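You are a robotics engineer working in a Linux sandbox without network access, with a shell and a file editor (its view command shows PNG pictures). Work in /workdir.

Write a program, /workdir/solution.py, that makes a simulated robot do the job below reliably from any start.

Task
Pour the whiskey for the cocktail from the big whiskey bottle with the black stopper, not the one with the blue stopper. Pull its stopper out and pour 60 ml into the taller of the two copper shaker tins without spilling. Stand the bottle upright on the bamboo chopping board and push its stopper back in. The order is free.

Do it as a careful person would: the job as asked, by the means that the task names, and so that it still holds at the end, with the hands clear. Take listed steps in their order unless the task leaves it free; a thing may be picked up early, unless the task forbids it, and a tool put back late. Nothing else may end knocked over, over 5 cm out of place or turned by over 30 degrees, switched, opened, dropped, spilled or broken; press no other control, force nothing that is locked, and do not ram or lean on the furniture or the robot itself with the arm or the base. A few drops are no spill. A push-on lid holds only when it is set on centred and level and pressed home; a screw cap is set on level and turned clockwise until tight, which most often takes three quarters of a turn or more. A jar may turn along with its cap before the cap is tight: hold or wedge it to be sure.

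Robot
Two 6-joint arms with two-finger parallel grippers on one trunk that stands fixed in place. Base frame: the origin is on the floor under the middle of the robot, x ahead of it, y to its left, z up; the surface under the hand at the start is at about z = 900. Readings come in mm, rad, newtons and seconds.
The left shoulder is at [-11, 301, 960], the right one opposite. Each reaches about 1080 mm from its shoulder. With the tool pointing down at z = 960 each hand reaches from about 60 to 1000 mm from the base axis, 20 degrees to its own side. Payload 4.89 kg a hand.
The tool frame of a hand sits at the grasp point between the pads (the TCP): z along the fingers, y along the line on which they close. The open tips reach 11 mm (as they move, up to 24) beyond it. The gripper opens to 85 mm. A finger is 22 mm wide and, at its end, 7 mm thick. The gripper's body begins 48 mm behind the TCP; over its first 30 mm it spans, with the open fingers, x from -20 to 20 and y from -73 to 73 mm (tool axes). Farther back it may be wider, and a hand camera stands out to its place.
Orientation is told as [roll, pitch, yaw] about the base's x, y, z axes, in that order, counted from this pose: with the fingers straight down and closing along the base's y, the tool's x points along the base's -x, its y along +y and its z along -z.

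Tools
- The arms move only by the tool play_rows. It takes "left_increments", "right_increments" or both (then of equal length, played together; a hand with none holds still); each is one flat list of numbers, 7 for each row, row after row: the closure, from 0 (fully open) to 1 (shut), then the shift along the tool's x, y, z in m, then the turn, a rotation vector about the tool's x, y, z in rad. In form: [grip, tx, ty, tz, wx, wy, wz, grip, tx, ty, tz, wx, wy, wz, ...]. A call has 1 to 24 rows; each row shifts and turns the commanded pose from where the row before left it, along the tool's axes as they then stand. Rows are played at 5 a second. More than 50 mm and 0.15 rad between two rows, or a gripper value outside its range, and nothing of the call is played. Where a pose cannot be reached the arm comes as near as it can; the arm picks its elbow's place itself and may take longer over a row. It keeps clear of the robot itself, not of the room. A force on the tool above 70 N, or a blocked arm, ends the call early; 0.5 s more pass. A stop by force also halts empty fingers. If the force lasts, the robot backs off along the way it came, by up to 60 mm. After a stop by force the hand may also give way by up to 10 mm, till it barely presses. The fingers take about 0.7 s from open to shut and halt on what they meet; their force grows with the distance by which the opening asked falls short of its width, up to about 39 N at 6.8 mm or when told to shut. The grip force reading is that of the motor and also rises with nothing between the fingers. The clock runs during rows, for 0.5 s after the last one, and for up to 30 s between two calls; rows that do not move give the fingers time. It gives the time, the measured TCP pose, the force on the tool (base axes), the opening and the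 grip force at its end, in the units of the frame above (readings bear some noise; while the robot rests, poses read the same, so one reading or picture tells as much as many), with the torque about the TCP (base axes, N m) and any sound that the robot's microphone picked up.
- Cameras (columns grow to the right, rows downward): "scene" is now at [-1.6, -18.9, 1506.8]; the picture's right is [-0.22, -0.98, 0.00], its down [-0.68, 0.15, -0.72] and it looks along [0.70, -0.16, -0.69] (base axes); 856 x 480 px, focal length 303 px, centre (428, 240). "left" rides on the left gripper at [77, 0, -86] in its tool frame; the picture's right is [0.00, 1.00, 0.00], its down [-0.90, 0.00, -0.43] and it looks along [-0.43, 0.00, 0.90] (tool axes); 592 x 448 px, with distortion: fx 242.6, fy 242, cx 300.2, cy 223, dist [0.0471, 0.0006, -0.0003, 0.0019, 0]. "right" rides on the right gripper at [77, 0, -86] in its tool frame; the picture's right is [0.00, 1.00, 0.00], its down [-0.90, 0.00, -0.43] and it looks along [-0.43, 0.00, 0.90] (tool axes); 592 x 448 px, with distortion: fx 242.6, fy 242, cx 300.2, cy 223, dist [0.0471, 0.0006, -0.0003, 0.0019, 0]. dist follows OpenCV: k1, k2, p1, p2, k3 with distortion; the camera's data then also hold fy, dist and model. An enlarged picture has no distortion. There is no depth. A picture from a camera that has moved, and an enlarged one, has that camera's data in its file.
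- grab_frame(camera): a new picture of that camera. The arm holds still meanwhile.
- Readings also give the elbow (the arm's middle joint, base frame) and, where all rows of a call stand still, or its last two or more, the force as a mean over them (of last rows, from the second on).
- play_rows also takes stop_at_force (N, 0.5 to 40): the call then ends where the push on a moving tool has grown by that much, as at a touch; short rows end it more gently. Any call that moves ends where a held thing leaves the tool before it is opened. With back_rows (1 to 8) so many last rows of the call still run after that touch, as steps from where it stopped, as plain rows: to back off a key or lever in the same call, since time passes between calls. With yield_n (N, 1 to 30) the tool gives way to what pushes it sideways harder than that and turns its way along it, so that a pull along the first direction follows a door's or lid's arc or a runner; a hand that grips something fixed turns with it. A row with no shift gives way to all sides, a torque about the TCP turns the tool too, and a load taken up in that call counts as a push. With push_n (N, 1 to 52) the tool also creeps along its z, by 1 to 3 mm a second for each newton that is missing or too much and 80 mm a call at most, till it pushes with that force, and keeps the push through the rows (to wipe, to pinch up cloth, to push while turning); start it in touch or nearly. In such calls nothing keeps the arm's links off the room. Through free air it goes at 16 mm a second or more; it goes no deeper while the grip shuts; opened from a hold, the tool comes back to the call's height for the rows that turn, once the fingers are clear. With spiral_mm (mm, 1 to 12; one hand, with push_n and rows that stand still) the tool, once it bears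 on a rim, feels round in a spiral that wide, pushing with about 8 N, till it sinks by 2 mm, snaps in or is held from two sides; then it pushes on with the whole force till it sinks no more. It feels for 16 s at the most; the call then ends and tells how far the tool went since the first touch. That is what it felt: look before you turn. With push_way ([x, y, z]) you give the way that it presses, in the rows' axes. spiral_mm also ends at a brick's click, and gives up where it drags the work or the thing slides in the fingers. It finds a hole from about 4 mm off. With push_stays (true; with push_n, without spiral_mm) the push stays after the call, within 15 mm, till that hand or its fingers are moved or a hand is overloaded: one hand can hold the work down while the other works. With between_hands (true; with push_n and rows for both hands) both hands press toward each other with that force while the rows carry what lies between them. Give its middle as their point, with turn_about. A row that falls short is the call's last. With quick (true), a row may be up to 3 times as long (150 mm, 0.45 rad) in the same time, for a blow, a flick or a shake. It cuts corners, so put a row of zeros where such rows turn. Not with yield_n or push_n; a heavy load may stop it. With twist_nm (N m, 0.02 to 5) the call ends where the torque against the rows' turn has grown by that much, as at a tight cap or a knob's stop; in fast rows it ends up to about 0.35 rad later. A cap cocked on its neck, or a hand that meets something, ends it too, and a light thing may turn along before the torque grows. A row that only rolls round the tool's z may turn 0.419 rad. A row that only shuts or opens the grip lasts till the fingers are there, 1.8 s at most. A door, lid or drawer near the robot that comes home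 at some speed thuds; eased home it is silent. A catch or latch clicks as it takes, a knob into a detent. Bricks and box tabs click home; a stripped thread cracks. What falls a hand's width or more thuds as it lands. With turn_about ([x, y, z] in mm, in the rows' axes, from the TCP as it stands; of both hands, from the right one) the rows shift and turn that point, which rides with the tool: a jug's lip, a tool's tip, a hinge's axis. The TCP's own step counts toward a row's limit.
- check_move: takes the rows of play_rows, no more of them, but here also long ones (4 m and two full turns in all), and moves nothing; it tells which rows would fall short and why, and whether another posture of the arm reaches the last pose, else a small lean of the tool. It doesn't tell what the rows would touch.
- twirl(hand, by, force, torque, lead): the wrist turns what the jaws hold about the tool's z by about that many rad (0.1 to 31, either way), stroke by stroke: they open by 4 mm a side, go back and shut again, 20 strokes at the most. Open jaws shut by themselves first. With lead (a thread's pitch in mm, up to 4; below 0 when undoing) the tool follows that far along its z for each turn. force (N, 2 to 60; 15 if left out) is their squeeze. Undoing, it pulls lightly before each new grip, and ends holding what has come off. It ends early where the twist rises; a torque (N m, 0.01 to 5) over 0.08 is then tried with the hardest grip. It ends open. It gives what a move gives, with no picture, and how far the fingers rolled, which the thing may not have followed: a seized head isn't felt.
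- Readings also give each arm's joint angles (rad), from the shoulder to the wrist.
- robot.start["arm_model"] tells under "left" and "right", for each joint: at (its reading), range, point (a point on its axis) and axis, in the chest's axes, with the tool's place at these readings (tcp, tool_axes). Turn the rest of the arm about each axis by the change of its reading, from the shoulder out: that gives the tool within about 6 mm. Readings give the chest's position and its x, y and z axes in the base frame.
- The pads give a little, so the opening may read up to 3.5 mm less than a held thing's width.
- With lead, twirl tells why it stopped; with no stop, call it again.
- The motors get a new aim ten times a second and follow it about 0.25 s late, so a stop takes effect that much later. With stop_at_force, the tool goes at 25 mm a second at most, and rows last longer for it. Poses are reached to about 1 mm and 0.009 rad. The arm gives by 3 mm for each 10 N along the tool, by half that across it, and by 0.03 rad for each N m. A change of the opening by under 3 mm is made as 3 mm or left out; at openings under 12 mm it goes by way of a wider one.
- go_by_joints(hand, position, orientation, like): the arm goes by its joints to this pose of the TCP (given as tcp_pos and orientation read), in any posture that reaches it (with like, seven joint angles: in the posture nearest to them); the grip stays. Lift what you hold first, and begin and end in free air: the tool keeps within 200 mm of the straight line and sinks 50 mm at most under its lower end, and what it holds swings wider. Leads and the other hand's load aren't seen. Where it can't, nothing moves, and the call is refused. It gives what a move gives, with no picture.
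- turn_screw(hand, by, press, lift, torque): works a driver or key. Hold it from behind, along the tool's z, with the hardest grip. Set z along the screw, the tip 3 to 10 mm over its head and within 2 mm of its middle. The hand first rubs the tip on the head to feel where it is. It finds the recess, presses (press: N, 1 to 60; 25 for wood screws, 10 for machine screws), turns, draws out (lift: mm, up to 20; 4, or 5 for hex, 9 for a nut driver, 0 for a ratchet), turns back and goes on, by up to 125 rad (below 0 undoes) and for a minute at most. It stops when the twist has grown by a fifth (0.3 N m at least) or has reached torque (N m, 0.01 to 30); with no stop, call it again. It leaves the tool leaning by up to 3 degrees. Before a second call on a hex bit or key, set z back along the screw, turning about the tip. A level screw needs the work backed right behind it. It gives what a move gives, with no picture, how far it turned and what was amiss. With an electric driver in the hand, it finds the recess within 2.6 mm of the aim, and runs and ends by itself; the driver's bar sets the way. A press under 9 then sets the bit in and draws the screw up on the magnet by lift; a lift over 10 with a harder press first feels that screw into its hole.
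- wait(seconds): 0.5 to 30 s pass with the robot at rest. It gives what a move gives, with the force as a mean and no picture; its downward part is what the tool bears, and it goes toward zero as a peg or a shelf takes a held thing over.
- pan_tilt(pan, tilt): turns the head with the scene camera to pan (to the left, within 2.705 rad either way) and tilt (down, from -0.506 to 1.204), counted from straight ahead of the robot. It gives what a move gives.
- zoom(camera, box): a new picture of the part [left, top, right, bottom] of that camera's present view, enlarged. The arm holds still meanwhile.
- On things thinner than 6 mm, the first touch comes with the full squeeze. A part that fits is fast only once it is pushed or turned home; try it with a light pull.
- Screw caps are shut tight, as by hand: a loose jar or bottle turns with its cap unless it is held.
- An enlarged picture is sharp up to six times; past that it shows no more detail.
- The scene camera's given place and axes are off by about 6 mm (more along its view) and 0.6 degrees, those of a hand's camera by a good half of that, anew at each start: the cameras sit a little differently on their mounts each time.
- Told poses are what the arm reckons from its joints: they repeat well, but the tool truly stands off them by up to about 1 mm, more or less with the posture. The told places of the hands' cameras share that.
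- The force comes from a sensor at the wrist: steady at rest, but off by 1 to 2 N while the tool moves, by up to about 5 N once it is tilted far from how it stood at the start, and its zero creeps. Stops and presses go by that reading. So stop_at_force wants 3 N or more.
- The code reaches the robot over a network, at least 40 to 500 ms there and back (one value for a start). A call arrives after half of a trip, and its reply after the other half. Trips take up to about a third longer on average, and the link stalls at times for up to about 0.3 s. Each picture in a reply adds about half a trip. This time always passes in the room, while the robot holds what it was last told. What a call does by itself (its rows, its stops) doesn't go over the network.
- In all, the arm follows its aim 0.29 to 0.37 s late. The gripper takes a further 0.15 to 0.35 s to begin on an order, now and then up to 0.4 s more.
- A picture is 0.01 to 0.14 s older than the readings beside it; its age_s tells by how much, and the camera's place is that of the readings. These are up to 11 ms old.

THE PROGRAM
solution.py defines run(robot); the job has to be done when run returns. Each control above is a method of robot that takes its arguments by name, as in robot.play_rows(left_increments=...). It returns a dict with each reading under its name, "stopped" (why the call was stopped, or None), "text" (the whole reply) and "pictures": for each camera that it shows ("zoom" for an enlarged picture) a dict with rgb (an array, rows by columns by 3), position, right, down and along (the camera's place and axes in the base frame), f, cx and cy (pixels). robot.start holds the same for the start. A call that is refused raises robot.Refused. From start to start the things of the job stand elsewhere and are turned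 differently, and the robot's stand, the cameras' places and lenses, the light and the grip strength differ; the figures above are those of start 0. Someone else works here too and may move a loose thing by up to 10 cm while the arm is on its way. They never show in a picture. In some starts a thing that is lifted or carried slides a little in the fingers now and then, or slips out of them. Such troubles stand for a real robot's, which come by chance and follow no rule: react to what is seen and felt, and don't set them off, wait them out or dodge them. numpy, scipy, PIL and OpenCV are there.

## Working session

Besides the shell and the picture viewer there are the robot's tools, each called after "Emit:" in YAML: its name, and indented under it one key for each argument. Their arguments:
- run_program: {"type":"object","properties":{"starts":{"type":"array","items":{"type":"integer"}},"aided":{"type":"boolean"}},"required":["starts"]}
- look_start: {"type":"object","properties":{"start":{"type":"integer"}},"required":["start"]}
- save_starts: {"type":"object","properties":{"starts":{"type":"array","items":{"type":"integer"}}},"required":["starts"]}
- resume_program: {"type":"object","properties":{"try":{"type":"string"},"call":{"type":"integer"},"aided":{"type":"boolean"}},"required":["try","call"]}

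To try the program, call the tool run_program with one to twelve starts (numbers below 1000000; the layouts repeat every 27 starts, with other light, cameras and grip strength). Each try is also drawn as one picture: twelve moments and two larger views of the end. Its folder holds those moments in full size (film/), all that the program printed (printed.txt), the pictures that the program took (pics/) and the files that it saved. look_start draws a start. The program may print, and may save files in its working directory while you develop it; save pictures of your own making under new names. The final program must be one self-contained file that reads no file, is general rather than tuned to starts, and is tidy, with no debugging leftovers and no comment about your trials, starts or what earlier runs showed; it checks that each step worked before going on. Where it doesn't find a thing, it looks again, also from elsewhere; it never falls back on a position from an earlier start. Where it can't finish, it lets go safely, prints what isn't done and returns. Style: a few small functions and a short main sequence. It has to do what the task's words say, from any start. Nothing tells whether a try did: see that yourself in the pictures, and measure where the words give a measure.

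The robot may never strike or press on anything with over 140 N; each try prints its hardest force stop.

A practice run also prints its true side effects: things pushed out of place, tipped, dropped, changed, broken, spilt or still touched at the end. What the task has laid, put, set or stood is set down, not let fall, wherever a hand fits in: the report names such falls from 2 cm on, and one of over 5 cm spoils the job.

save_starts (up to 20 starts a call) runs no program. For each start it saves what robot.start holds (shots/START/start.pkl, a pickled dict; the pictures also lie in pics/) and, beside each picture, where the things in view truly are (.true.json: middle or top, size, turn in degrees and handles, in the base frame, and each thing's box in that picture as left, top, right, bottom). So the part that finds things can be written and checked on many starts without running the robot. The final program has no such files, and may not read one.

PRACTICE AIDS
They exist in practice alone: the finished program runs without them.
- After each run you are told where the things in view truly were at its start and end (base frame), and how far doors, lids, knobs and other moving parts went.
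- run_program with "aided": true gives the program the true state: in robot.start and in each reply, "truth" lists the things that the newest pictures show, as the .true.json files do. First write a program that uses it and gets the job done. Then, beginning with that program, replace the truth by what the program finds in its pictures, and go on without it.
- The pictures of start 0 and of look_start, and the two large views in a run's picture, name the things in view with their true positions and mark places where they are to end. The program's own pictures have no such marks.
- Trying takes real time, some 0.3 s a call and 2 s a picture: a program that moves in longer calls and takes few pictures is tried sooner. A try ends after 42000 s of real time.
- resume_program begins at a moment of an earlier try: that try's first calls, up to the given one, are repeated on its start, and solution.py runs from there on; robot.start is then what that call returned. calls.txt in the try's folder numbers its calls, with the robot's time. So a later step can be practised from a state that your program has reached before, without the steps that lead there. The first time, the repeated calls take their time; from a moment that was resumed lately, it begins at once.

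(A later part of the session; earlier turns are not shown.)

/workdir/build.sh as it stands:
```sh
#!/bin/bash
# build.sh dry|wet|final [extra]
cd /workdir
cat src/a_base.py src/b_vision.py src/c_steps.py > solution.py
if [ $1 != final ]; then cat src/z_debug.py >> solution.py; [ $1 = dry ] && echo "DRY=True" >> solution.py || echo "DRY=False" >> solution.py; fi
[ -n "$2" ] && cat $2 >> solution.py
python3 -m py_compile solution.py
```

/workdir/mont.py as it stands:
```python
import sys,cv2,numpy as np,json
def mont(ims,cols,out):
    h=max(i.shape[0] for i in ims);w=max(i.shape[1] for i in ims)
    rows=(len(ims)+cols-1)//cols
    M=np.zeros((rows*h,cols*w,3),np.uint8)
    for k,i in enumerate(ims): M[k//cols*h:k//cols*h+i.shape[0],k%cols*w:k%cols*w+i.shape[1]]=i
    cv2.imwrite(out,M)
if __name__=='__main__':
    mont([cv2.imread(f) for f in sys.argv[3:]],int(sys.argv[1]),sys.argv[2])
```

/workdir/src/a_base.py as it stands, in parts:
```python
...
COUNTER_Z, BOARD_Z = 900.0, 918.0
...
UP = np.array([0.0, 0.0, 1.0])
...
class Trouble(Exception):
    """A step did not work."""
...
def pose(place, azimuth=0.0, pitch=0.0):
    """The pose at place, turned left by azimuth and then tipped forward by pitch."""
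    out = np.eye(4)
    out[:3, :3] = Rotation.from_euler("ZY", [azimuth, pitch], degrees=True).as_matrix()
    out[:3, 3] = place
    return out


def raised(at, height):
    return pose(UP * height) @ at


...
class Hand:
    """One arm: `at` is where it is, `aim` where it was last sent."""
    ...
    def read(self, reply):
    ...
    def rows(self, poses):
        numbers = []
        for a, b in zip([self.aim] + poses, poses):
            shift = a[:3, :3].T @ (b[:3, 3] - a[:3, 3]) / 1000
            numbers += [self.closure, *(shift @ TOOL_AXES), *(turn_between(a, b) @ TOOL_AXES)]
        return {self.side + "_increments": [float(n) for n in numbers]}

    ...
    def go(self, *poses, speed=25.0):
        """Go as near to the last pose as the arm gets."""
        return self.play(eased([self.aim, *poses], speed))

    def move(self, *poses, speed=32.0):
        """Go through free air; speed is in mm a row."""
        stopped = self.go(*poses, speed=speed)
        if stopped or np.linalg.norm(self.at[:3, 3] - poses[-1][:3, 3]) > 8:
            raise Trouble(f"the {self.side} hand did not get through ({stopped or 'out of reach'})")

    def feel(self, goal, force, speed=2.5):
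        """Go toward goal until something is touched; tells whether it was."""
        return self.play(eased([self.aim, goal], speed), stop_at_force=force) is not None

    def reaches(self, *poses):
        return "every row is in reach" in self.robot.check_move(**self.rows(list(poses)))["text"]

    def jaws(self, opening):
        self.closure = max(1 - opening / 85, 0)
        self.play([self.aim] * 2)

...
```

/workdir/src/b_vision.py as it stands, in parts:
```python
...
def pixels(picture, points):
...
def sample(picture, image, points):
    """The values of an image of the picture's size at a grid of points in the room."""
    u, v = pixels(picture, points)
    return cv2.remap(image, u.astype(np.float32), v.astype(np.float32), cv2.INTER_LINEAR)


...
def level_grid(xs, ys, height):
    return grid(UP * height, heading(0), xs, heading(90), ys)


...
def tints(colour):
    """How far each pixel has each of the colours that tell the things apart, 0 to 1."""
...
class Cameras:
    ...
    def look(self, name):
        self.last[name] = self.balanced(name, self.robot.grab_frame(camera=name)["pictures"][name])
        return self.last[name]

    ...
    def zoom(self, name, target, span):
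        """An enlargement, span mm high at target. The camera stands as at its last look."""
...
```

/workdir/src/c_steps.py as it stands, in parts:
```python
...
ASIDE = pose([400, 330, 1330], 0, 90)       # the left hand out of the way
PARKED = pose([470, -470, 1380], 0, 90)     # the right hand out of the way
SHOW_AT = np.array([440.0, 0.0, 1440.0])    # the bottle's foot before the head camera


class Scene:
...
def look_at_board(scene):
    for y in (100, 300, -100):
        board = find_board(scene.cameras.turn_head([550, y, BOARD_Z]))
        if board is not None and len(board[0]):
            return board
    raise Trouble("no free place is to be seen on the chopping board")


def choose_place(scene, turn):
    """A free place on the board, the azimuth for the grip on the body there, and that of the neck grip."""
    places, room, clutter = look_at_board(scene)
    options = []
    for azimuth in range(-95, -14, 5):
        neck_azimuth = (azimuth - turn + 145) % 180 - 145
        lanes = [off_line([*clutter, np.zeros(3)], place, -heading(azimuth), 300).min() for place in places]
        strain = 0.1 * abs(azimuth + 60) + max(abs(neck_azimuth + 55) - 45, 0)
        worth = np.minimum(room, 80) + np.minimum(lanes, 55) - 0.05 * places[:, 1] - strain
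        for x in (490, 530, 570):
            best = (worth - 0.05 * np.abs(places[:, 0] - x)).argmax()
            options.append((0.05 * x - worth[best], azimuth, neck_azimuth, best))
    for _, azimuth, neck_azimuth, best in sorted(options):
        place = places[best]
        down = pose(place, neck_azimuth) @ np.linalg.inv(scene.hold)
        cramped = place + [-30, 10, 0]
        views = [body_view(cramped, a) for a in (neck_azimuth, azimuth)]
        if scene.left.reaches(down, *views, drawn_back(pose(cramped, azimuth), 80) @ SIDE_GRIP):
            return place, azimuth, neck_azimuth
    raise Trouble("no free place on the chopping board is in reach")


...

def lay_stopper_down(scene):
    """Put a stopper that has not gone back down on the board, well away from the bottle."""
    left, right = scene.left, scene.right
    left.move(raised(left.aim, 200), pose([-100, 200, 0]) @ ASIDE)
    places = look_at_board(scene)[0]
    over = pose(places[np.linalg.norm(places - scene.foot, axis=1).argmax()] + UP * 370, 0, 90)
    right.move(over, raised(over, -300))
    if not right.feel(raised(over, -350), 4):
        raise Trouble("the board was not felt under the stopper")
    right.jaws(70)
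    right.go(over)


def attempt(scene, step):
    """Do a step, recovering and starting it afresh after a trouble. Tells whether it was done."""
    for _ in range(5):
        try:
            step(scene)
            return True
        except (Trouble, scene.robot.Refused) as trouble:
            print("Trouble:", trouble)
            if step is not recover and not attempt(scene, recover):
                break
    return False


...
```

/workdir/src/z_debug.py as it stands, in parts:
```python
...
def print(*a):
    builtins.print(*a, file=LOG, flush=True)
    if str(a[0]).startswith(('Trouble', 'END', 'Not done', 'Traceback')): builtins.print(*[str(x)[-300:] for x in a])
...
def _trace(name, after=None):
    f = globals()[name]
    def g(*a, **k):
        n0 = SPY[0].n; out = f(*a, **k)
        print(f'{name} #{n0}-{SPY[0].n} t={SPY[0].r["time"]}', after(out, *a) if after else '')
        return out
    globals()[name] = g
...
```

Emit:
run_program:
  starts: [84]
  aided: true

```text
start 84: the program ran to its end; ended at 93 s after 337 calls; force stops 0; side effects: none; picture: runs/029_start84/film.png
truly, at the start (base frame, mm): rye whiskey bottle middle [650.0, -139.0, 1029.0], turned 129.0 degrees; large copper shaker tin middle [389.0, -133.0, 988.0], turned 74.0 degrees; chopping board top [528.0, 142.0, 918.0], turned 88.0 degrees; bitters cap middle [570.0, -146.0, 1062.0], turned 112.0 degrees; cork stopper middle [650.0, -139.0, 1158.0], turned 129.0 degrees; part-peeled orange middle [541.0, 187.0, 955.0], turned 90.0 degrees; half-lifted orange peel middle [568.0, 163.0, 968.0], turned 90.0 degrees; bitters bottle middle [570.0, -146.0, 984.0], turned 112.0 degrees; cork stopper middle [754.0, -209.0, 1158.0], turned 142.0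 degrees; gilt rocks glass middle [435.0, -450.0, 946.0], turned 110.0 degrees; gilt glass mug middle [586.0, -344.0, 946.0], turned 18.0 degrees; bamboo chopping board middle [528.0, 142.0, 909.0], turned 88.0 degrees; torn orange end middle [482.0, -67.0, 917.0], turned 90.0 degrees; orange peel middle [601.0, 151.0, 923.0]; tall copper jigger middle [550.0, -515.0, 961.0], turned 90.0 degrees; small copper shaker tin middle [425.0, -565.0, 964.0], turned 90.0 degrees
truly, at the end (base frame, mm): rye whiskey bottle middle [650.0, -139.0, 1029.0], turned 129.0 degrees; large copper shaker tin middle [389.0, -133.0, 988.0], turned 74.0 degrees; chopping board top [528.0, 142.0, 918.0], turned 88.0 degrees; part-peeled orange middle [541.0, 187.0, 955.0], turned 90.0 degrees; half-lifted orange peel middle [568.0, 163.0, 968.0], turned 90.0 degrees; bamboo chopping board middle [528.0, 142.0, 909.0], turned 88.0 degrees; bitters cap middle [570.0, -146.0, 1062.0], turned 112.0 degrees; cork stopper middle [650.0, -139.0, 1158.0], turned 129.0 degrees; tall copper jigger middle [550.0, -515.0, 961.0], turned 90.0 degrees; black muddler middle [540.0, -625.0, 1004.0], turned 90.0 degrees; small copper shaker tin middle [425.0, -565.0, 964.0], turned 90.0 degrees; orange peel middle [601.0, 151.0, 923.0]; torn orange end middle [482.0, -67.0, 917.0], turned 90.0 degrees; cork stopper middle [754.0, -209.0, 1158.0], turned 142.0 degrees
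1195 470 [127, 127, 127]
1195 490 [142, 142, 142]
1195 530 [185, 185, 185]
1195 570 [170, 170, 170]
1240 470 [127, 127, 127]
1240 490 [142, 142, 142]
1240 530 [158, 158, 158]
1240 570 [123, 123, 123]
1260 470 [127, 127, 127]
1260 490 [142, 142, 142]
1260 530 [134, 134, 134]
1260 570 [99, 99, 99]
1280 470 [123, 123, 123]
1280 490 [138, 138, 138]
1280 530 [111, 111, 111]
1280 570 [76, 76, 76]
```

```bash
cd /workdir && cat > /tmp/extra.py <<'E'

def run(robot):
    R = Hand(robot, 'right'); R.go(PARKED, speed=32)
    L = Hand(robot, 'left')
    T = lambda p: builtins.print(p, robot.check_move(**R.rows([pose(p, -60, 90)]))['text'][:260])
    T([470, 140, 1195]); T([430, 110, 1195])
    L.go(ASIDE); L.go(pose([300, 530, 1330], 0, 90))
    T([470, 140, 1195]); T([430, 110, 1195])
    for z in (1000, 1260):
        for x in (400, 430, 470, 490):
            lo, hi = -100, 400
            while hi - lo > 6:
                m = (lo + hi) / 2
                if R.reaches(pose([x, m, z], -60, 90)): lo = m
                else: hi = m
            builtins.print(z, x, round(lo))
E
./build.sh dry /tmp/extra.py; grep -l "434., 105" runs/02*/log.txt; grep "#111" runs/028_start84/log.txt
```

```text
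runs/023_start72/log.txt
   #111 t=217.4 play_rows {} right [438.7, 152.4, 1300.8] F [-0.4, 0.1, -0.7] gap 34.8 {'right hand out of reach, approached as far as the arm can': 'row 22 (row 22: joint 3 at its end (1 is at the shoulder); short by 31.0 mm and 0.0 rad)'}
```

Emit:
run_program:
  starts: [84]
  aided: true

```text
start 84: the program ran to its end; ended at 25 s after 63 calls; force stops 0; side effects: none; picture: runs/030_start84/film.png
truly, at the start (base frame, mm): rye whiskey bottle middle [650.0, -139.0, 1029.0], turned 129.0 degrees; large copper shaker tin middle [389.0, -133.0, 988.0], turned 74.0 degrees; chopping board top [528.0, 142.0, 918.0], turned 88.0 degrees; bitters cap middle [570.0, -146.0, 1062.0], turned 112.0 degrees; cork stopper middle [650.0, -139.0, 1158.0], turned 129.0 degrees; part-peeled orange middle [541.0, 187.0, 955.0], turned 90.0 degrees; half-lifted orange peel middle [568.0, 163.0, 968.0], turned 90.0 degrees; bitters bottle middle [570.0, -146.0, 984.0], turned 112.0 degrees; cork stopper middle [754.0, -209.0, 1158.0], turned 142.0 degrees; gilt rocks glass middle [435.0, -450.0, 946.0], turned 110.0 degrees; gilt glass mug middle [586.0, -344.0, 946.0], turned 18.0 degrees; bamboo chopping board middle [528.0, 142.0, 909.0], turned 88.0 degrees; torn orange end middle [482.0, -67.0, 917.0], turned 90.0 degrees; orange peel middle [601.0, 151.0, 923.0]; tall copper jigger middle [550.0, -515.0, 961.0], turned 90.0 degrees; small copper shaker tin middle [425.0, -565.0, 964.0], turned 90.0 degrees
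truly, at the end (base frame, mm): rye whiskey bottle middle [650.0, -139.0, 1029.0], turned 129.0 degrees; large copper shaker tin middle [389.0, -133.0, 988.0], turned 74.0 degrees; chopping board top [528.0, 142.0, 918.0], turned 88.0 degrees; syrup pump middle [488.0, 650.0, 1080.0], slid to -0.0 (shut 0.0, open 13.0); syrup dispenser middle [470.0, 650.0, 973.0], turned 90.0 degrees; tall copper jigger middle [550.0, -515.0, 961.0], turned 90.0 degrees; black muddler middle [540.0, -625.0, 1004.0], turned 90.0 degrees; small copper shaker tin middle [425.0, -565.0, 964.0], turned 90.0 degrees; cork stopper middle [650.0, -139.0, 1158.0], turned 129.0 degrees; cork stopper middle [754.0, -209.0, 1158.0], turned 142.0 degrees
truly, parts that move: syrup pump slides from 0 (shut) to 13 (open) mm: -0 at the start, -0 to -0 on the way, -0 at the end
[470, 140, 1195] right hand would fall short: row 1 (row 1: the arm would meet the other arm; short by 17.0 mm and 0.035 rad; no clear posture reaches the last pose from here; it does with the tool turned by [0.227, 0.14, 0.0] rad about the base axes)
[430, 110, 1195] right hand would fall short: row 1 (row 1: the arm would meet the other arm; short by 29.0 mm and 0.052 rad; no clear posture reaches the last pose from here; it does with the tool turned by [0.07, 0.244, 0.0] rad about the base axes)
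[470, 140, 1195] every row is in reach
[430, 110, 1195] every row is in reach
1000 400 392
1000 430 377
1000 470 357
1000 490 349
1260 400 224
1260 430 209
1260 470 181
1260 490 166
```

```bash
cd /workdir && python3 - <<'E'
p='src/c_steps.py'; s=open(p).read()
old=s[s.index("def lay_stopper_down(scene):"):s.index("def attempt(scene, step):")]
new='''def lay_stopper_down(scene):
    """Put a stopper that has not gone back down on the counter."""
    right = scene.right
    right.move(PARKED)
    low = pose(find_bare_counter(scene.cameras.look("right")) + UP * 70, 0, 90)
    right.move(raised(low, 200), low)
    if not right.feel(raised(low, -50), 4):
        raise Trouble("the counter was not felt under the stopper")
    right.jaws(50)
    right.go(raised(low, 200))


'''
s=s.replace(old,new)
s=s.replace('''    places, room, clutter = look_at_board(scene)
    options = []
''','''    places, room, clutter = look_at_board(scene)
    stretch = np.maximum(np.linalg.norm(places[:, :2] - RIGHT_SHOULDER, axis=1) - RIGHT_REACH, 0)
    options = []
''')
s=s.replace("- 0.05 * places[:, 1] - strain\n","- 0.05 * places[:, 1] - strain - 2 * stretch\n")
s=s.replace('''SHOW_AT = np.array([440.0, 0.0, 1440.0])    # the bottle's foot before the head camera
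''','''SHOW_AT = np.array([440.0, 0.0, 1440.0])    # the bottle's foot before the head camera
RIGHT_SHOULDER, RIGHT_REACH = np.array([-11.0, -301.0]), 660.0      # seen from above, for the hand over a stopper
''')
open(p,'w').write(s)
p='src/b_vision.py'; s=open(p).read()
s=s.rstrip('\n')+'''


def find_bare_counter(picture):
    """The middle of the widest stretch of bare marble before the right arm."""
    places = level_grid(np.arange(380, 800, 3.0), np.arange(-700, -280, 3.0), COUNTER_Z)
    bare = sample(picture, tints(picture["colour"])["white"], places) > 0.3
    room = cv2.distanceTransform(np.pad(bare, 1).astype(np.uint8), cv2.DIST_L2, 5)[1:-1, 1:-1]
    return places[np.unravel_index(room.argmax(), room.shape)]


'''
open(p,'w').write(s)
E
cat > /tmp/extra.py <<'E'

def seat_stopper(scene):
    raise Trouble("forced")
def pour(scene):
    pass
_trace('find_bare_counter', lambda o, p: o)
_attempt = attempt
def attempt(scene, step):
    if step is push_stopper:
        _attempt(scene, recover); return False
    return _attempt(scene, step)
E
./build.sh dry /tmp/extra.py
```

```text
(no output)
```

Emit:
run_program:
  starts: [84,78]
  aided: true

```text
start 84: the program ran to its end; ended at 132 s after 65 calls; force stops 0; side effects: none; picture: runs/031_start84/film.png
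truly, at the start (base frame, mm): rye whiskey bottle middle [650.0, -139.0, 1029.0], turned 129.0 degrees; large copper shaker tin middle [389.0, -133.0, 988.0], turned 74.0 degrees; chopping board top [528.0, 142.0, 918.0], turned 88.0 degrees; bitters cap middle [570.0, -146.0, 1062.0], turned 112.0 degrees; cork stopper middle [650.0, -139.0, 1158.0], turned 129.0 degrees; part-peeled orange middle [541.0, 187.0, 955.0], turned 90.0 degrees; half-lifted orange peel middle [568.0, 163.0, 968.0], turned 90.0 degrees; bitters bottle middle [570.0, -146.0, 984.0], turned 112.0 degrees; cork stopper middle [754.0, -209.0, 1158.0], turned 142.0 degrees; gilt rocks glass middle [435.0, -450.0, 946.0], turned 110.0 degrees; gilt glass mug middle [586.0, -344.0, 946.0], turned 18.0 degrees; bamboo chopping board middle [528.0, 142.0, 909.0], turned 88.0 degrees; torn orange end middle [482.0, -67.0, 917.0], turned 90.0 degrees; orange peel middle [601.0, 151.0, 923.0]; tall copper jigger middle [550.0, -515.0, 961.0], turned 90.0 degrees; small copper shaker tin middle [425.0, -565.0, 964.0], turned 90.0 degrees
truly, at the end (base frame, mm): rye whiskey bottle middle [489.0, 49.0, 1047.0], turned 120.0 degrees; large copper shaker tin middle [389.0, -133.0, 988.0], turned 74.0 degrees; chopping board top [528.0, 142.0, 918.0], turned 88.0 degrees; part-peeled orange middle [541.0, 187.0, 955.0], turned 90.0 degrees; half-lifted orange peel middle [568.0, 163.0, 968.0], turned 90.0 degrees; bamboo chopping board middle [528.0, 142.0, 909.0], turned 88.0 degrees; orange peel middle [601.0, 151.0, 923.0]; torn orange end middle [482.0, -67.0, 917.0], turned 90.0 degrees; tall copper jigger middle [550.0, -515.0, 961.0], turned 90.0 degrees; cork stopper middle [642.0, -437.0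, 916.0], turned 169.0 degrees; cork stopper middle [754.0, -209.0, 1158.0], turned 142.0 degrees; gilt glass mug middle [586.0, -344.0, 946.0], turned 18.0 degrees; black muddler middle [540.0, -625.0, 1004.0], turned 90.0 degrees; steel julep cup middle [680.0, -625.0, 954.0], turned 90.0 degrees; wheat whiskey bottle middle [754.0, -209.0, 1029.0], turned 142.0 degrees; bitters cap middle [570.0, -146.0, 1062.0], turned 112.0 degrees
truly, parts that move: syrup pump slides from 0 (shut) to 13 (open) mm: -0 at the start, -0 to -0 on the way, -0 at the end
Not done: standing the bottle on the board with its stopper pushed back in.
END poured 0.0 heard pop ([642.0, -437.0, 916.0], 0)

start 78: the program ran to its end; ended at 144 s after 112 calls; force stops 0; side effects: whiskey rye/cap tipped; picture: runs/031_start78/film.png
truly, at the start (base frame, mm): rye whiskey bottle middle [821.0, 12.0, 1029.0], turned 77.0 degrees; large copper shaker tin middle [456.0, -153.0, 988.0], turned 88.0 degrees; chopping board top [578.0, 192.0, 918.0], turned 88.0 degrees; bitters cap middle [620.0, -96.0, 1062.0], turned 112.0 degrees; part-peeled orange middle [591.0, 237.0, 955.0], turned 90.0 degrees; bitters bottle middle [620.0, -96.0, 984.0], turned 112.0 degrees; half-lifted orange peel middle [618.0, 213.0, 968.0], turned 90.0 degrees; torn orange end middle [532.0, -17.0, 917.0], turned 90.0 degrees; bamboo chopping board middle [578.0, 192.0, 909.0], turned 88.0 degrees
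truly, at the end (base frame, mm): rye whiskey bottle middle [819.0, 14.0, 1029.0], turned 80.0 degrees; large copper shaker tin middle [456.0, -153.0, 988.0], turned 88.0 degrees; chopping board top [578.0, 192.0, 918.0], turned 88.0 degrees; small copper shaker tin middle [475.0, -515.0, 964.0], turned 90.0 degrees; black muddler middle [590.0, -575.0, 1004.0], turned 90.0 degrees; tall copper jigger middle [600.0, -465.0, 961.0], turned 90.0 degrees
Trouble: the bottle's outline is not to be seen
Trouble: the bottle with the black stopper is not to be seen
Trouble: the bottle with the black stopper is not to be seen
Trouble: the bottle with the black stopper is not to be seen
Trouble: the bottle with the black stopper is not to be seen
Not done: pouring 60 ml into the tall tin.
Not done: standing the bottle on the board with its stopper pushed back in.
END poured 0.0 heard  ([890.0, -170.0, 873.0], 178)
```

```bash
cd /workdir && cut -c1-230 runs/031_start78/log.txt | head -30; sed -n 18,42p runs/031_start78/calls.txt | tr '\n' ';'; echo; ls runs/031_start78/pics | grep png | head -24 | tr '\n' ' '; echo; head -16 runs/027_start78/log.txt | cut -c1-200
```

```text
find_eye_error #4-4 t=7.4 [-6.9  1.9  0.8]
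survey #4-7 t=8.8 ('err', array([4., 7.]), [array([ 810., -152.,  900.]), array([615., -89., 900.])])
plan_neck_grip #8-9 t=10.9 (-45, 30)
sight_bottle #10-12 t=14.8 (9.8, 'err', array([-0.4, -1.7]), ([821.0, 12.0, 1029.0], 77.0, 0))
sight_bottle #13-15 t=17.0 (1.0, 'err', array([-0.8, -0.7]), ([821.0, 12.0, 1029.0], 77.0, 0))
   #17 t=21.6 play_rows {'stop_at_force': 6} left [818.4, 13.2, 1133.6] F [1.5, -0.3, 2.6] gap 70.3 {}
   shut left 29.7 [2.4 0.8 2.7]
   #21 t=28.9 play_rows {} left [818.5, 13.3, 1443.1] F [1.5, -0.1, 2.1] gap 29.0 {'heard': 'pop'}
   #23 t=30.2 in left [ 207.7    1.3 -358.2] tilt 0 yaw 80.0 gap 29.0
   #25 t=34.7 in left [ 566.4  141.4 -274.3] tilt 0 yaw 80.0 gap 29.0
Trouble: the bottle's outline is not to be seen
   shut left 29.0 [ 0.3 -0.3  1.9]
   #32 t=51.7 play_rows {'stop_at_force': 5} left [818.2, 12.6, 1319.2] F [1.7, -0.5, 2.6] gap 29.0 {}
   #33 t=57.3 play_rows {'stop_at_force': 5} left [818.5, 12.2, 1199.8] F [1.5, -0.4, 2.6] gap 29.0 {}
   #34 t=59.4 play_rows {'stop_at_force': 5} left [818.8, 12.4, 1173.7] F [2.7, -0.8, 3.9] gap 29.0 {'stopped': 'stopped in row 8  touch'}
   #37 t=63.8 play_rows {} left [818.7, 12.5, 1173.6] F [1.6, -0.5, 3.0] gap 36.0 {'heard': 'thud'}
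set_down #29-40 t=69.5 
find_eye_error #43-43 t=76.0 [-6.7  2.   0.7]
Trouble: the bottle with the black stopper is not to be seen
find_eye_error #61-61 t=94.0 [-6.7  1.8  0.7]
Trouble: the bottle with the black stopper is not to be seen
find_eye_error #79-79 t=111.9 [-6.7  1.8  0.9]
Trouble: the bottle with the black stopper is not to be seen
find_eye_error #97-97 t=129.8 [-6.7  1.8  0.5]
Trouble: the bottle with the black stopper is not to be seen
Measured out: 0 ml.
Not done: pouring 60 ml into the tall tin.
Not done: standing the bottle on the board with its stopper pushed back in.
END poured 0.0 heard  ([890.0, -170.0, 873.0], 178)
18 23.6 s play_rows;19 25.5 s play_rows;20 25.6 s check_move;21 28.9 s play_rows;22 30.2 s pan_tilt;23 30.3 s grab_frame;24 34.7 s play_rows;25 34.7 s zoom;26 36.3 s play_rows;27 37.7 s play_rows;28 38.8 s play_rows;29 40.2 s play_rows;30 45.1 s play_rows;31 46.2 s wait;32 51.7 s play_rows;33 57.3 s play_rows;34 59.4 s play_rows;35 60.8 s play_rows;36 61.9 s wait;37 63.8 s play_rows;38 65.6 s play_rows;39 67.5 s play_rows;40 69.5 s play_rows;41 74.7 s play_rows;42 76.0 s play_rows;
000_left.png 000_right.png 000_scene.png 005_left.png 007_scene.png 008_zoom.png 013_left.png 014_zoom.png 016_left.png 017_zoom.png 027_scene.png 029_zoom.png 054_left.png 056_scene.png 057_zoom.png 059_scene.png 060_zoom.png 062_scene.png 063_zoom.png 065_left.png 074_left.png 076_scene.png 077_zoom.png 079_scene.png 
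find_eye_error #4-4 t=7.4 [-6.9  1.9  0.7]
survey #4-7 t=8.8 ('err', array([4., 7.]), [array([ 810., -152.,  900.]), array([615., -89., 900.])])
plan_neck_grip #8-9 t=10.9 (-45, 30)
sight_bottle #10-12 t=14.8 (10.4, 'err', array([ 0.9, -2.9]), ([821.0, 12.0, 1029.0], 77.0, 0))
sight_bottle #13-15 t=17.0 (3.2, 'err', array([-1. , -0.3]), ([821.0, 12.0, 1029.0], 77.0, 0))
   #17 t=22.6 play_rows {'stop_at_force': 6} left [817.9, 13.0, 1133.2] F [1.4, 0.1, 2.3] gap 70.3 {}
   shut left 29.7 [2.7 1.  2.7]
   #23 t=32.3 in left [ 53.2  -0.1 -89.2] tilt 0 yaw 77.0 gap 29.7
   #25 t=36.8 in left [ 56.    0.1 -93.4] tilt 0 yaw 104.0 gap 29.7
      outline [-51.6  55.2] 106.8
      outline [-52.3  54.9] 107.2
      outline [-43.1  40.9] 84.0
measure_turn #21-29 t=44.1 (-53.0, 'true', -53.0)
choose_place #29-32 t=45.7 (array([497., 105., 918.]), -65, -12.0)
   #36 t=60.5 play_rows {'stop_at_force': 5} left [493.1, 105.3, 1181.9] F [-0.4, -0.4, -8.7] gap 29.0 {}
   #37 t=64.0 play_rows {'stop_at_force': 5} left [493.1, 105.5, 1161.3] F [-0.5, -0.1, -5.2] gap 29.0 {'stopped': 'stopped in row 15 touch'}
```

View /workdir/runs/031_start78/film.png

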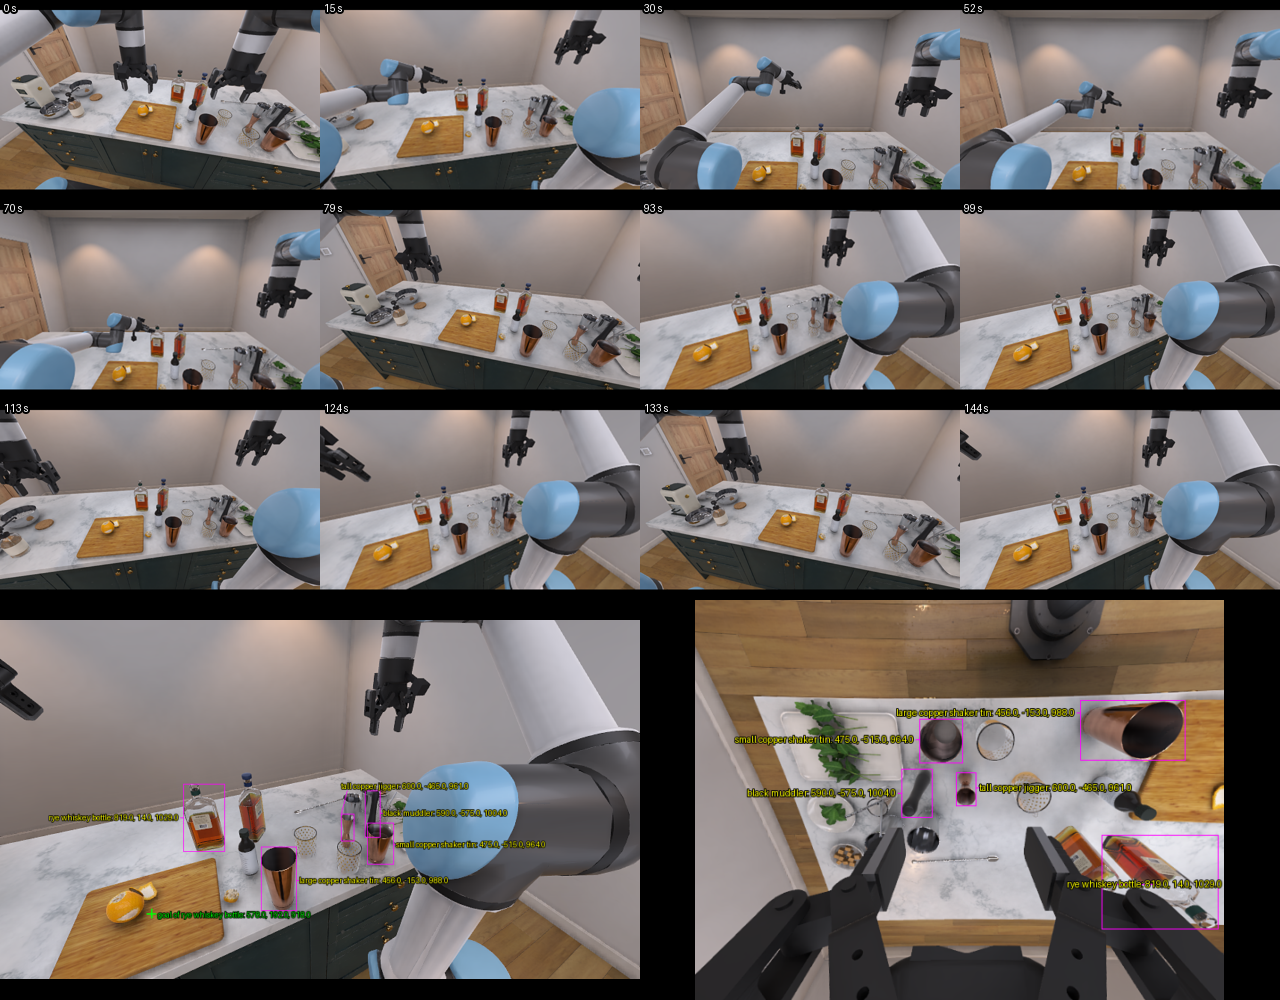

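```bash
cd /workdir && python3 - <<'E'
from PIL import Image
d='runs/031_start78/'
a=Image.open(d+'pics/029_zoom.png'); b=Image.open(d+'pics/027_scene.png'); print(a.size,b.size)
import glob
f=sorted(glob.glob(d+'film/*.png')); print(f)
c=Image.open(f[2]); e=Image.open(f[3]); print(c.size)
m=Image.new('RGB',(1712,960)); m.paste(a,(0,0)); m.paste(b.crop((330,130,530,242)).resize((856,480),Image.LANCZOS),(856,0))
w,h=c.size
m.paste(e.crop((int(w*.35),int(h*.38),int(w*.58),int(h*.61))).resize((856,480),Image.LANCZOS),(0,480))
m.paste(Image.open(d+'pics/017_zoom.png'),(856,480))
m.save('/tmp/m.png')
E
grep -l "pop" runs/0*/log.txt | wc -l; grep -H "left \[.*'pop'" runs/0*/log.txt | cut -c1-170
```

```text
(856, 480) (856, 480)
['runs/031_start78/film/00_0s.png', 'runs/031_start78/film/01_15s.png', 'runs/031_start78/film/02_30s.png', 'runs/031_start78/film/03_52s.png', 'runs/031_start78/film/04_70s.png', 'runs/031_start78/film/05_79s.png', 'runs/031_start78/film/06_93s.png', 'runs/031_start78/film/07_99s.png', 'runs/031_start78/film/08_113s.png', 'runs/031_start78/film/09_124s.png', 'runs/031_start78/film/10_133s.png', 'runs/031_start78/film/11_144s.png']
(640, 400)
87
runs/018_start38/log.txt:   #25 t=44.4 play_rows {} left [439.3, 1.8, 1548.1] F [1.1, -0.3, -11.8] gap 29.6 {'heard': 'pop'}
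runs/022_start64/log.txt:   #44 t=69.8 play_rows {} left [483.0, 51.5, 1162.8] F [-0.2, 1.9, 0.4] gap 85.1 {'heard': 'pop'}
runs/031_start78/log.txt:   #21 t=28.9 play_rows {} left [818.5, 13.3, 1443.1] F [1.5, -0.1, 2.1] gap 29.0 {'heard': 'pop'}
```

View /tmp/m.png

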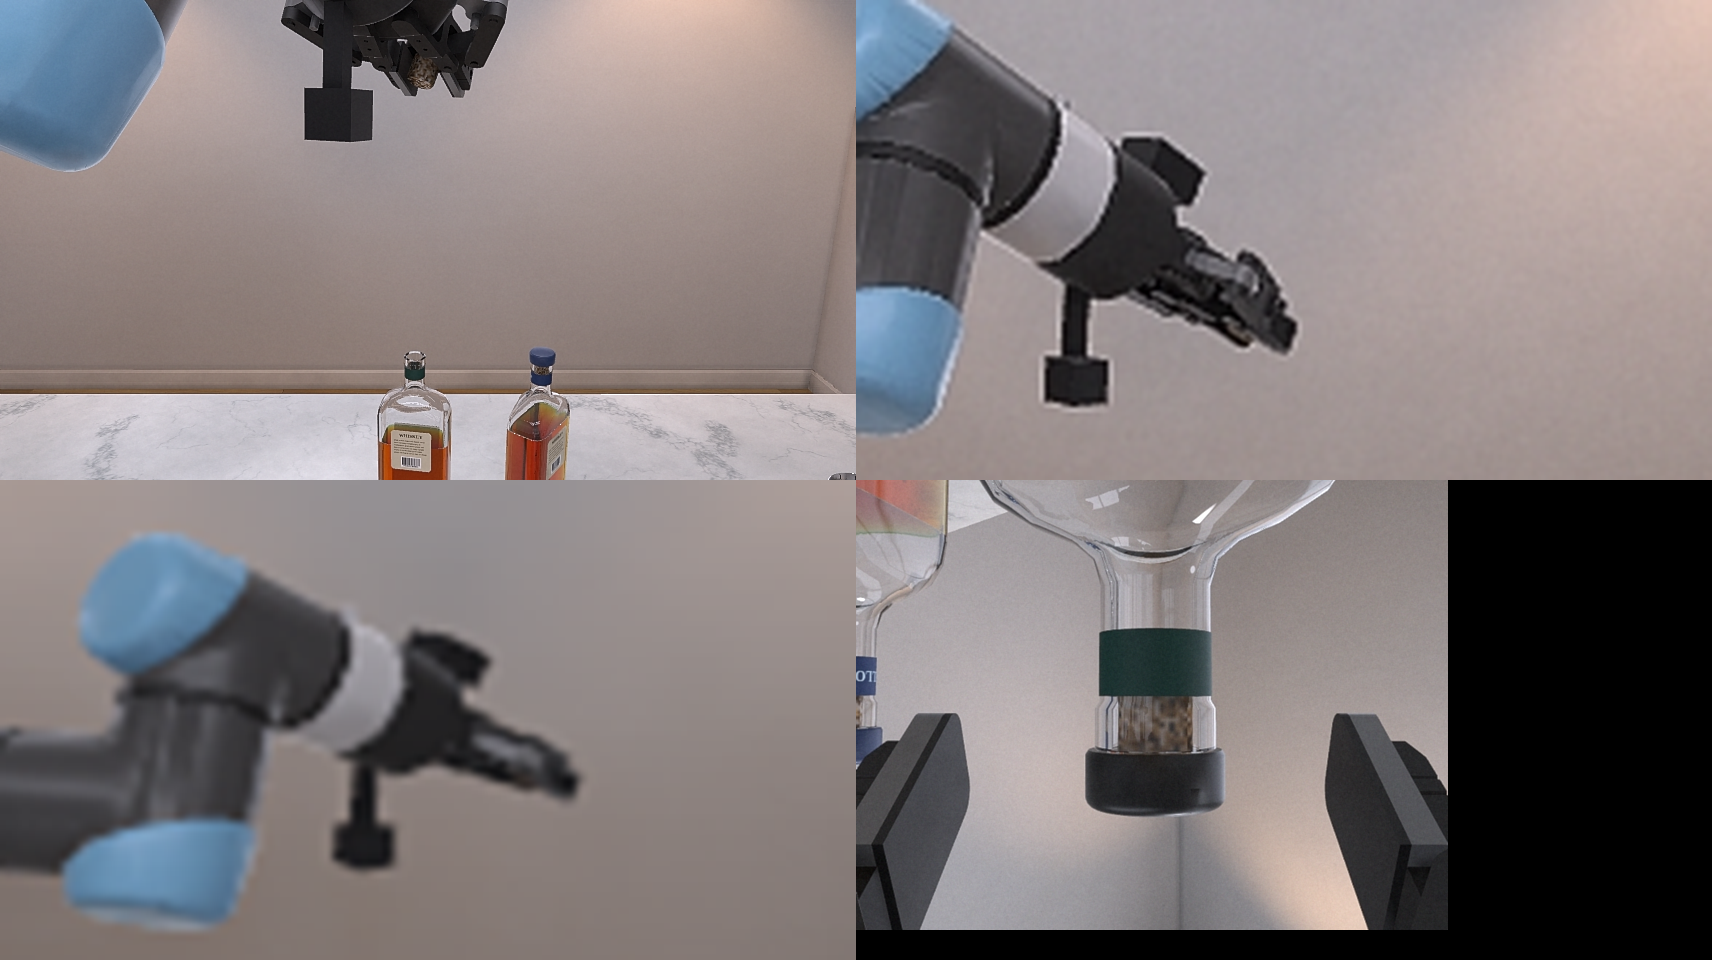

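```bash
cd /workdir && cat > /tmp/extra.py <<'E'

def run(robot):
    L = Hand(robot, 'left'); L.closure = 1
    def shot(tag, cam):
        p = robot.grab_frame(camera=cam)
        for x in p['truth']:
            if x['name'] == 'cork stopper' and x['centre'][2] > 1200:
                builtins.print(tag, cam, 'in hand', (np.linalg.inv(L.at) @ [*x['centre'], 1])[:3], 'rel', np.array(x['centre']) - L.at[:3, 3], {k: v for k, v in x.items() if k not in ('name', 'centre', 'box')}, L.gap, L.force)
        return p
    shot('a', 'left'); robot.zoom(camera='left', box=[200, 230, 400, 381])
    for k, (az, pitch) in enumerate(((-90, 30), (-90, 0))):
        L.move(pose([440, 0, 1440], az, pitch))
        robot.pan_tilt(pan=0.0, tilt=0.2); p = shot('b', 'scene'); shot('b', 'left')
        u, v = pixels(p['pictures']['scene'], L.at[:3, 3])
        robot.zoom(camera='scene', box=[int(u - 80), int(v - 45), int(u + 80), int(v + 45)])
    R = Hand(robot, 'right'); R.move(pose([500, -40, 1560], 0, 90)); p = shot('c', 'right')
    u, v = pixels(p['pictures']['right'], L.at[:3, 3])
    robot.zoom(camera='right', box=[int(u - 80), int(v - 60), int(u + 80), int(v + 60)])
E
./build.sh dry /tmp/extra.py
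```

```text
(no output)
```

Emit:
resume_program:
  try: "031_start78"
  call: 21
  aided: true

```text
start 78: the program crashed; ended at 41 s after 13 calls; force stops 0; side effects: whiskey rye/cap is still touched; picture: runs/032_start78/film.png
truly, at the start (base frame, mm): rye whiskey bottle middle [821.0, 12.0, 1029.0], turned 77.0 degrees; large copper shaker tin middle [456.0, -153.0, 988.0], turned 88.0 degrees; chopping board top [578.0, 192.0, 918.0], turned 88.0 degrees; bitters cap middle [620.0, -96.0, 1062.0], turned 112.0 degrees; part-peeled orange middle [591.0, 237.0, 955.0], turned 90.0 degrees; bitters bottle middle [620.0, -96.0, 984.0], turned 112.0 degrees; half-lifted orange peel middle [618.0, 213.0, 968.0], turned 90.0 degrees; torn orange end middle [532.0, -17.0, 917.0], turned 90.0 degrees; bamboo chopping board middle [578.0, 192.0, 909.0], turned 88.0 degrees
truly, at the end (base frame, mm): rye whiskey bottle middle [819.0, 14.0, 1029.0], turned 80.0 degrees; large copper shaker tin middle [456.0, -153.0, 988.0], turned 88.0 degrees; chopping board top [578.0, 192.0, 918.0], turned 88.0 degrees; cork stopper middle [443.0, -6.0, 1448.0], turned 37.0 degrees; bitters cap middle [620.0, -96.0, 1062.0], turned 112.0 degrees
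a left in hand [5.7 2.9 8.1] rel [ 8.4 -4.3  4.1] {'size': [35.0, 35.0, 32.0], 'yaw': 75.0, 'tilt': 31, 'foot_top_z': [1421.0, 1474.0]} 29.0 [ 1.5 -0.1  2.1]
b scene in hand [6.3 3.2 8.2] rel [ 3.2 -9.5  4. ] {'size': [35.0, 35.0, 32.0], 'yaw': 30.0, 'tilt': 31, 'foot_top_z': [1418.0, 1471.0]} 29.0 [3.7 0.1 1.8]
b left in hand [6.3 3.2 8.2] rel [ 3.2 -9.5  4. ] {'size': [35.0, 35.0, 32.0], 'yaw': 30.0, 'tilt': 31, 'foot_top_z': [1418.0, 1471.0]} 29.0 [3.7 0.1 1.8]
b scene in hand [6.  3.4 8.5] rel [ 3.4 -6.   8.5] {'size': [35.0, 35.0, 32.0], 'yaw': 37.0, 'tilt': 11, 'foot_top_z': [1427.0, 1468.0]} 29.0 [4.4 1.4 1.5]
b left in hand [6.  3.4 8.5] rel [ 3.4 -6.   8.5] {'size': [35.0, 35.0, 32.0], 'yaw': 37.0, 'tilt': 11, 'foot_top_z': [1427.0, 1468.0]} 29.0 [4.4 1.4 1.5]
Traceback (most recent call last):
  File "solution.py", line 1093, in run
    R = Hand(robot, 'right'); R.move(pose([500, -40, 1560], 0, 90)); p = shot('c', 'right')
                              ~~~~~~^^^^^^^^^^^^^^^^^^^^^^^^^^^^^^^
  File "solution.py", line 129, in move
    raise Trouble(f"the {self.side} hand did not get through ({stopped or 'out of reach'})")
<run_path>.Trouble: the right hand did not get through (out of reach)
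```

```bash
cd /workdir && python3 mont.py 2 /tmp/m.png $(ls runs/032_start78/pics/*zoom.png)
```

```text
(no output)
```

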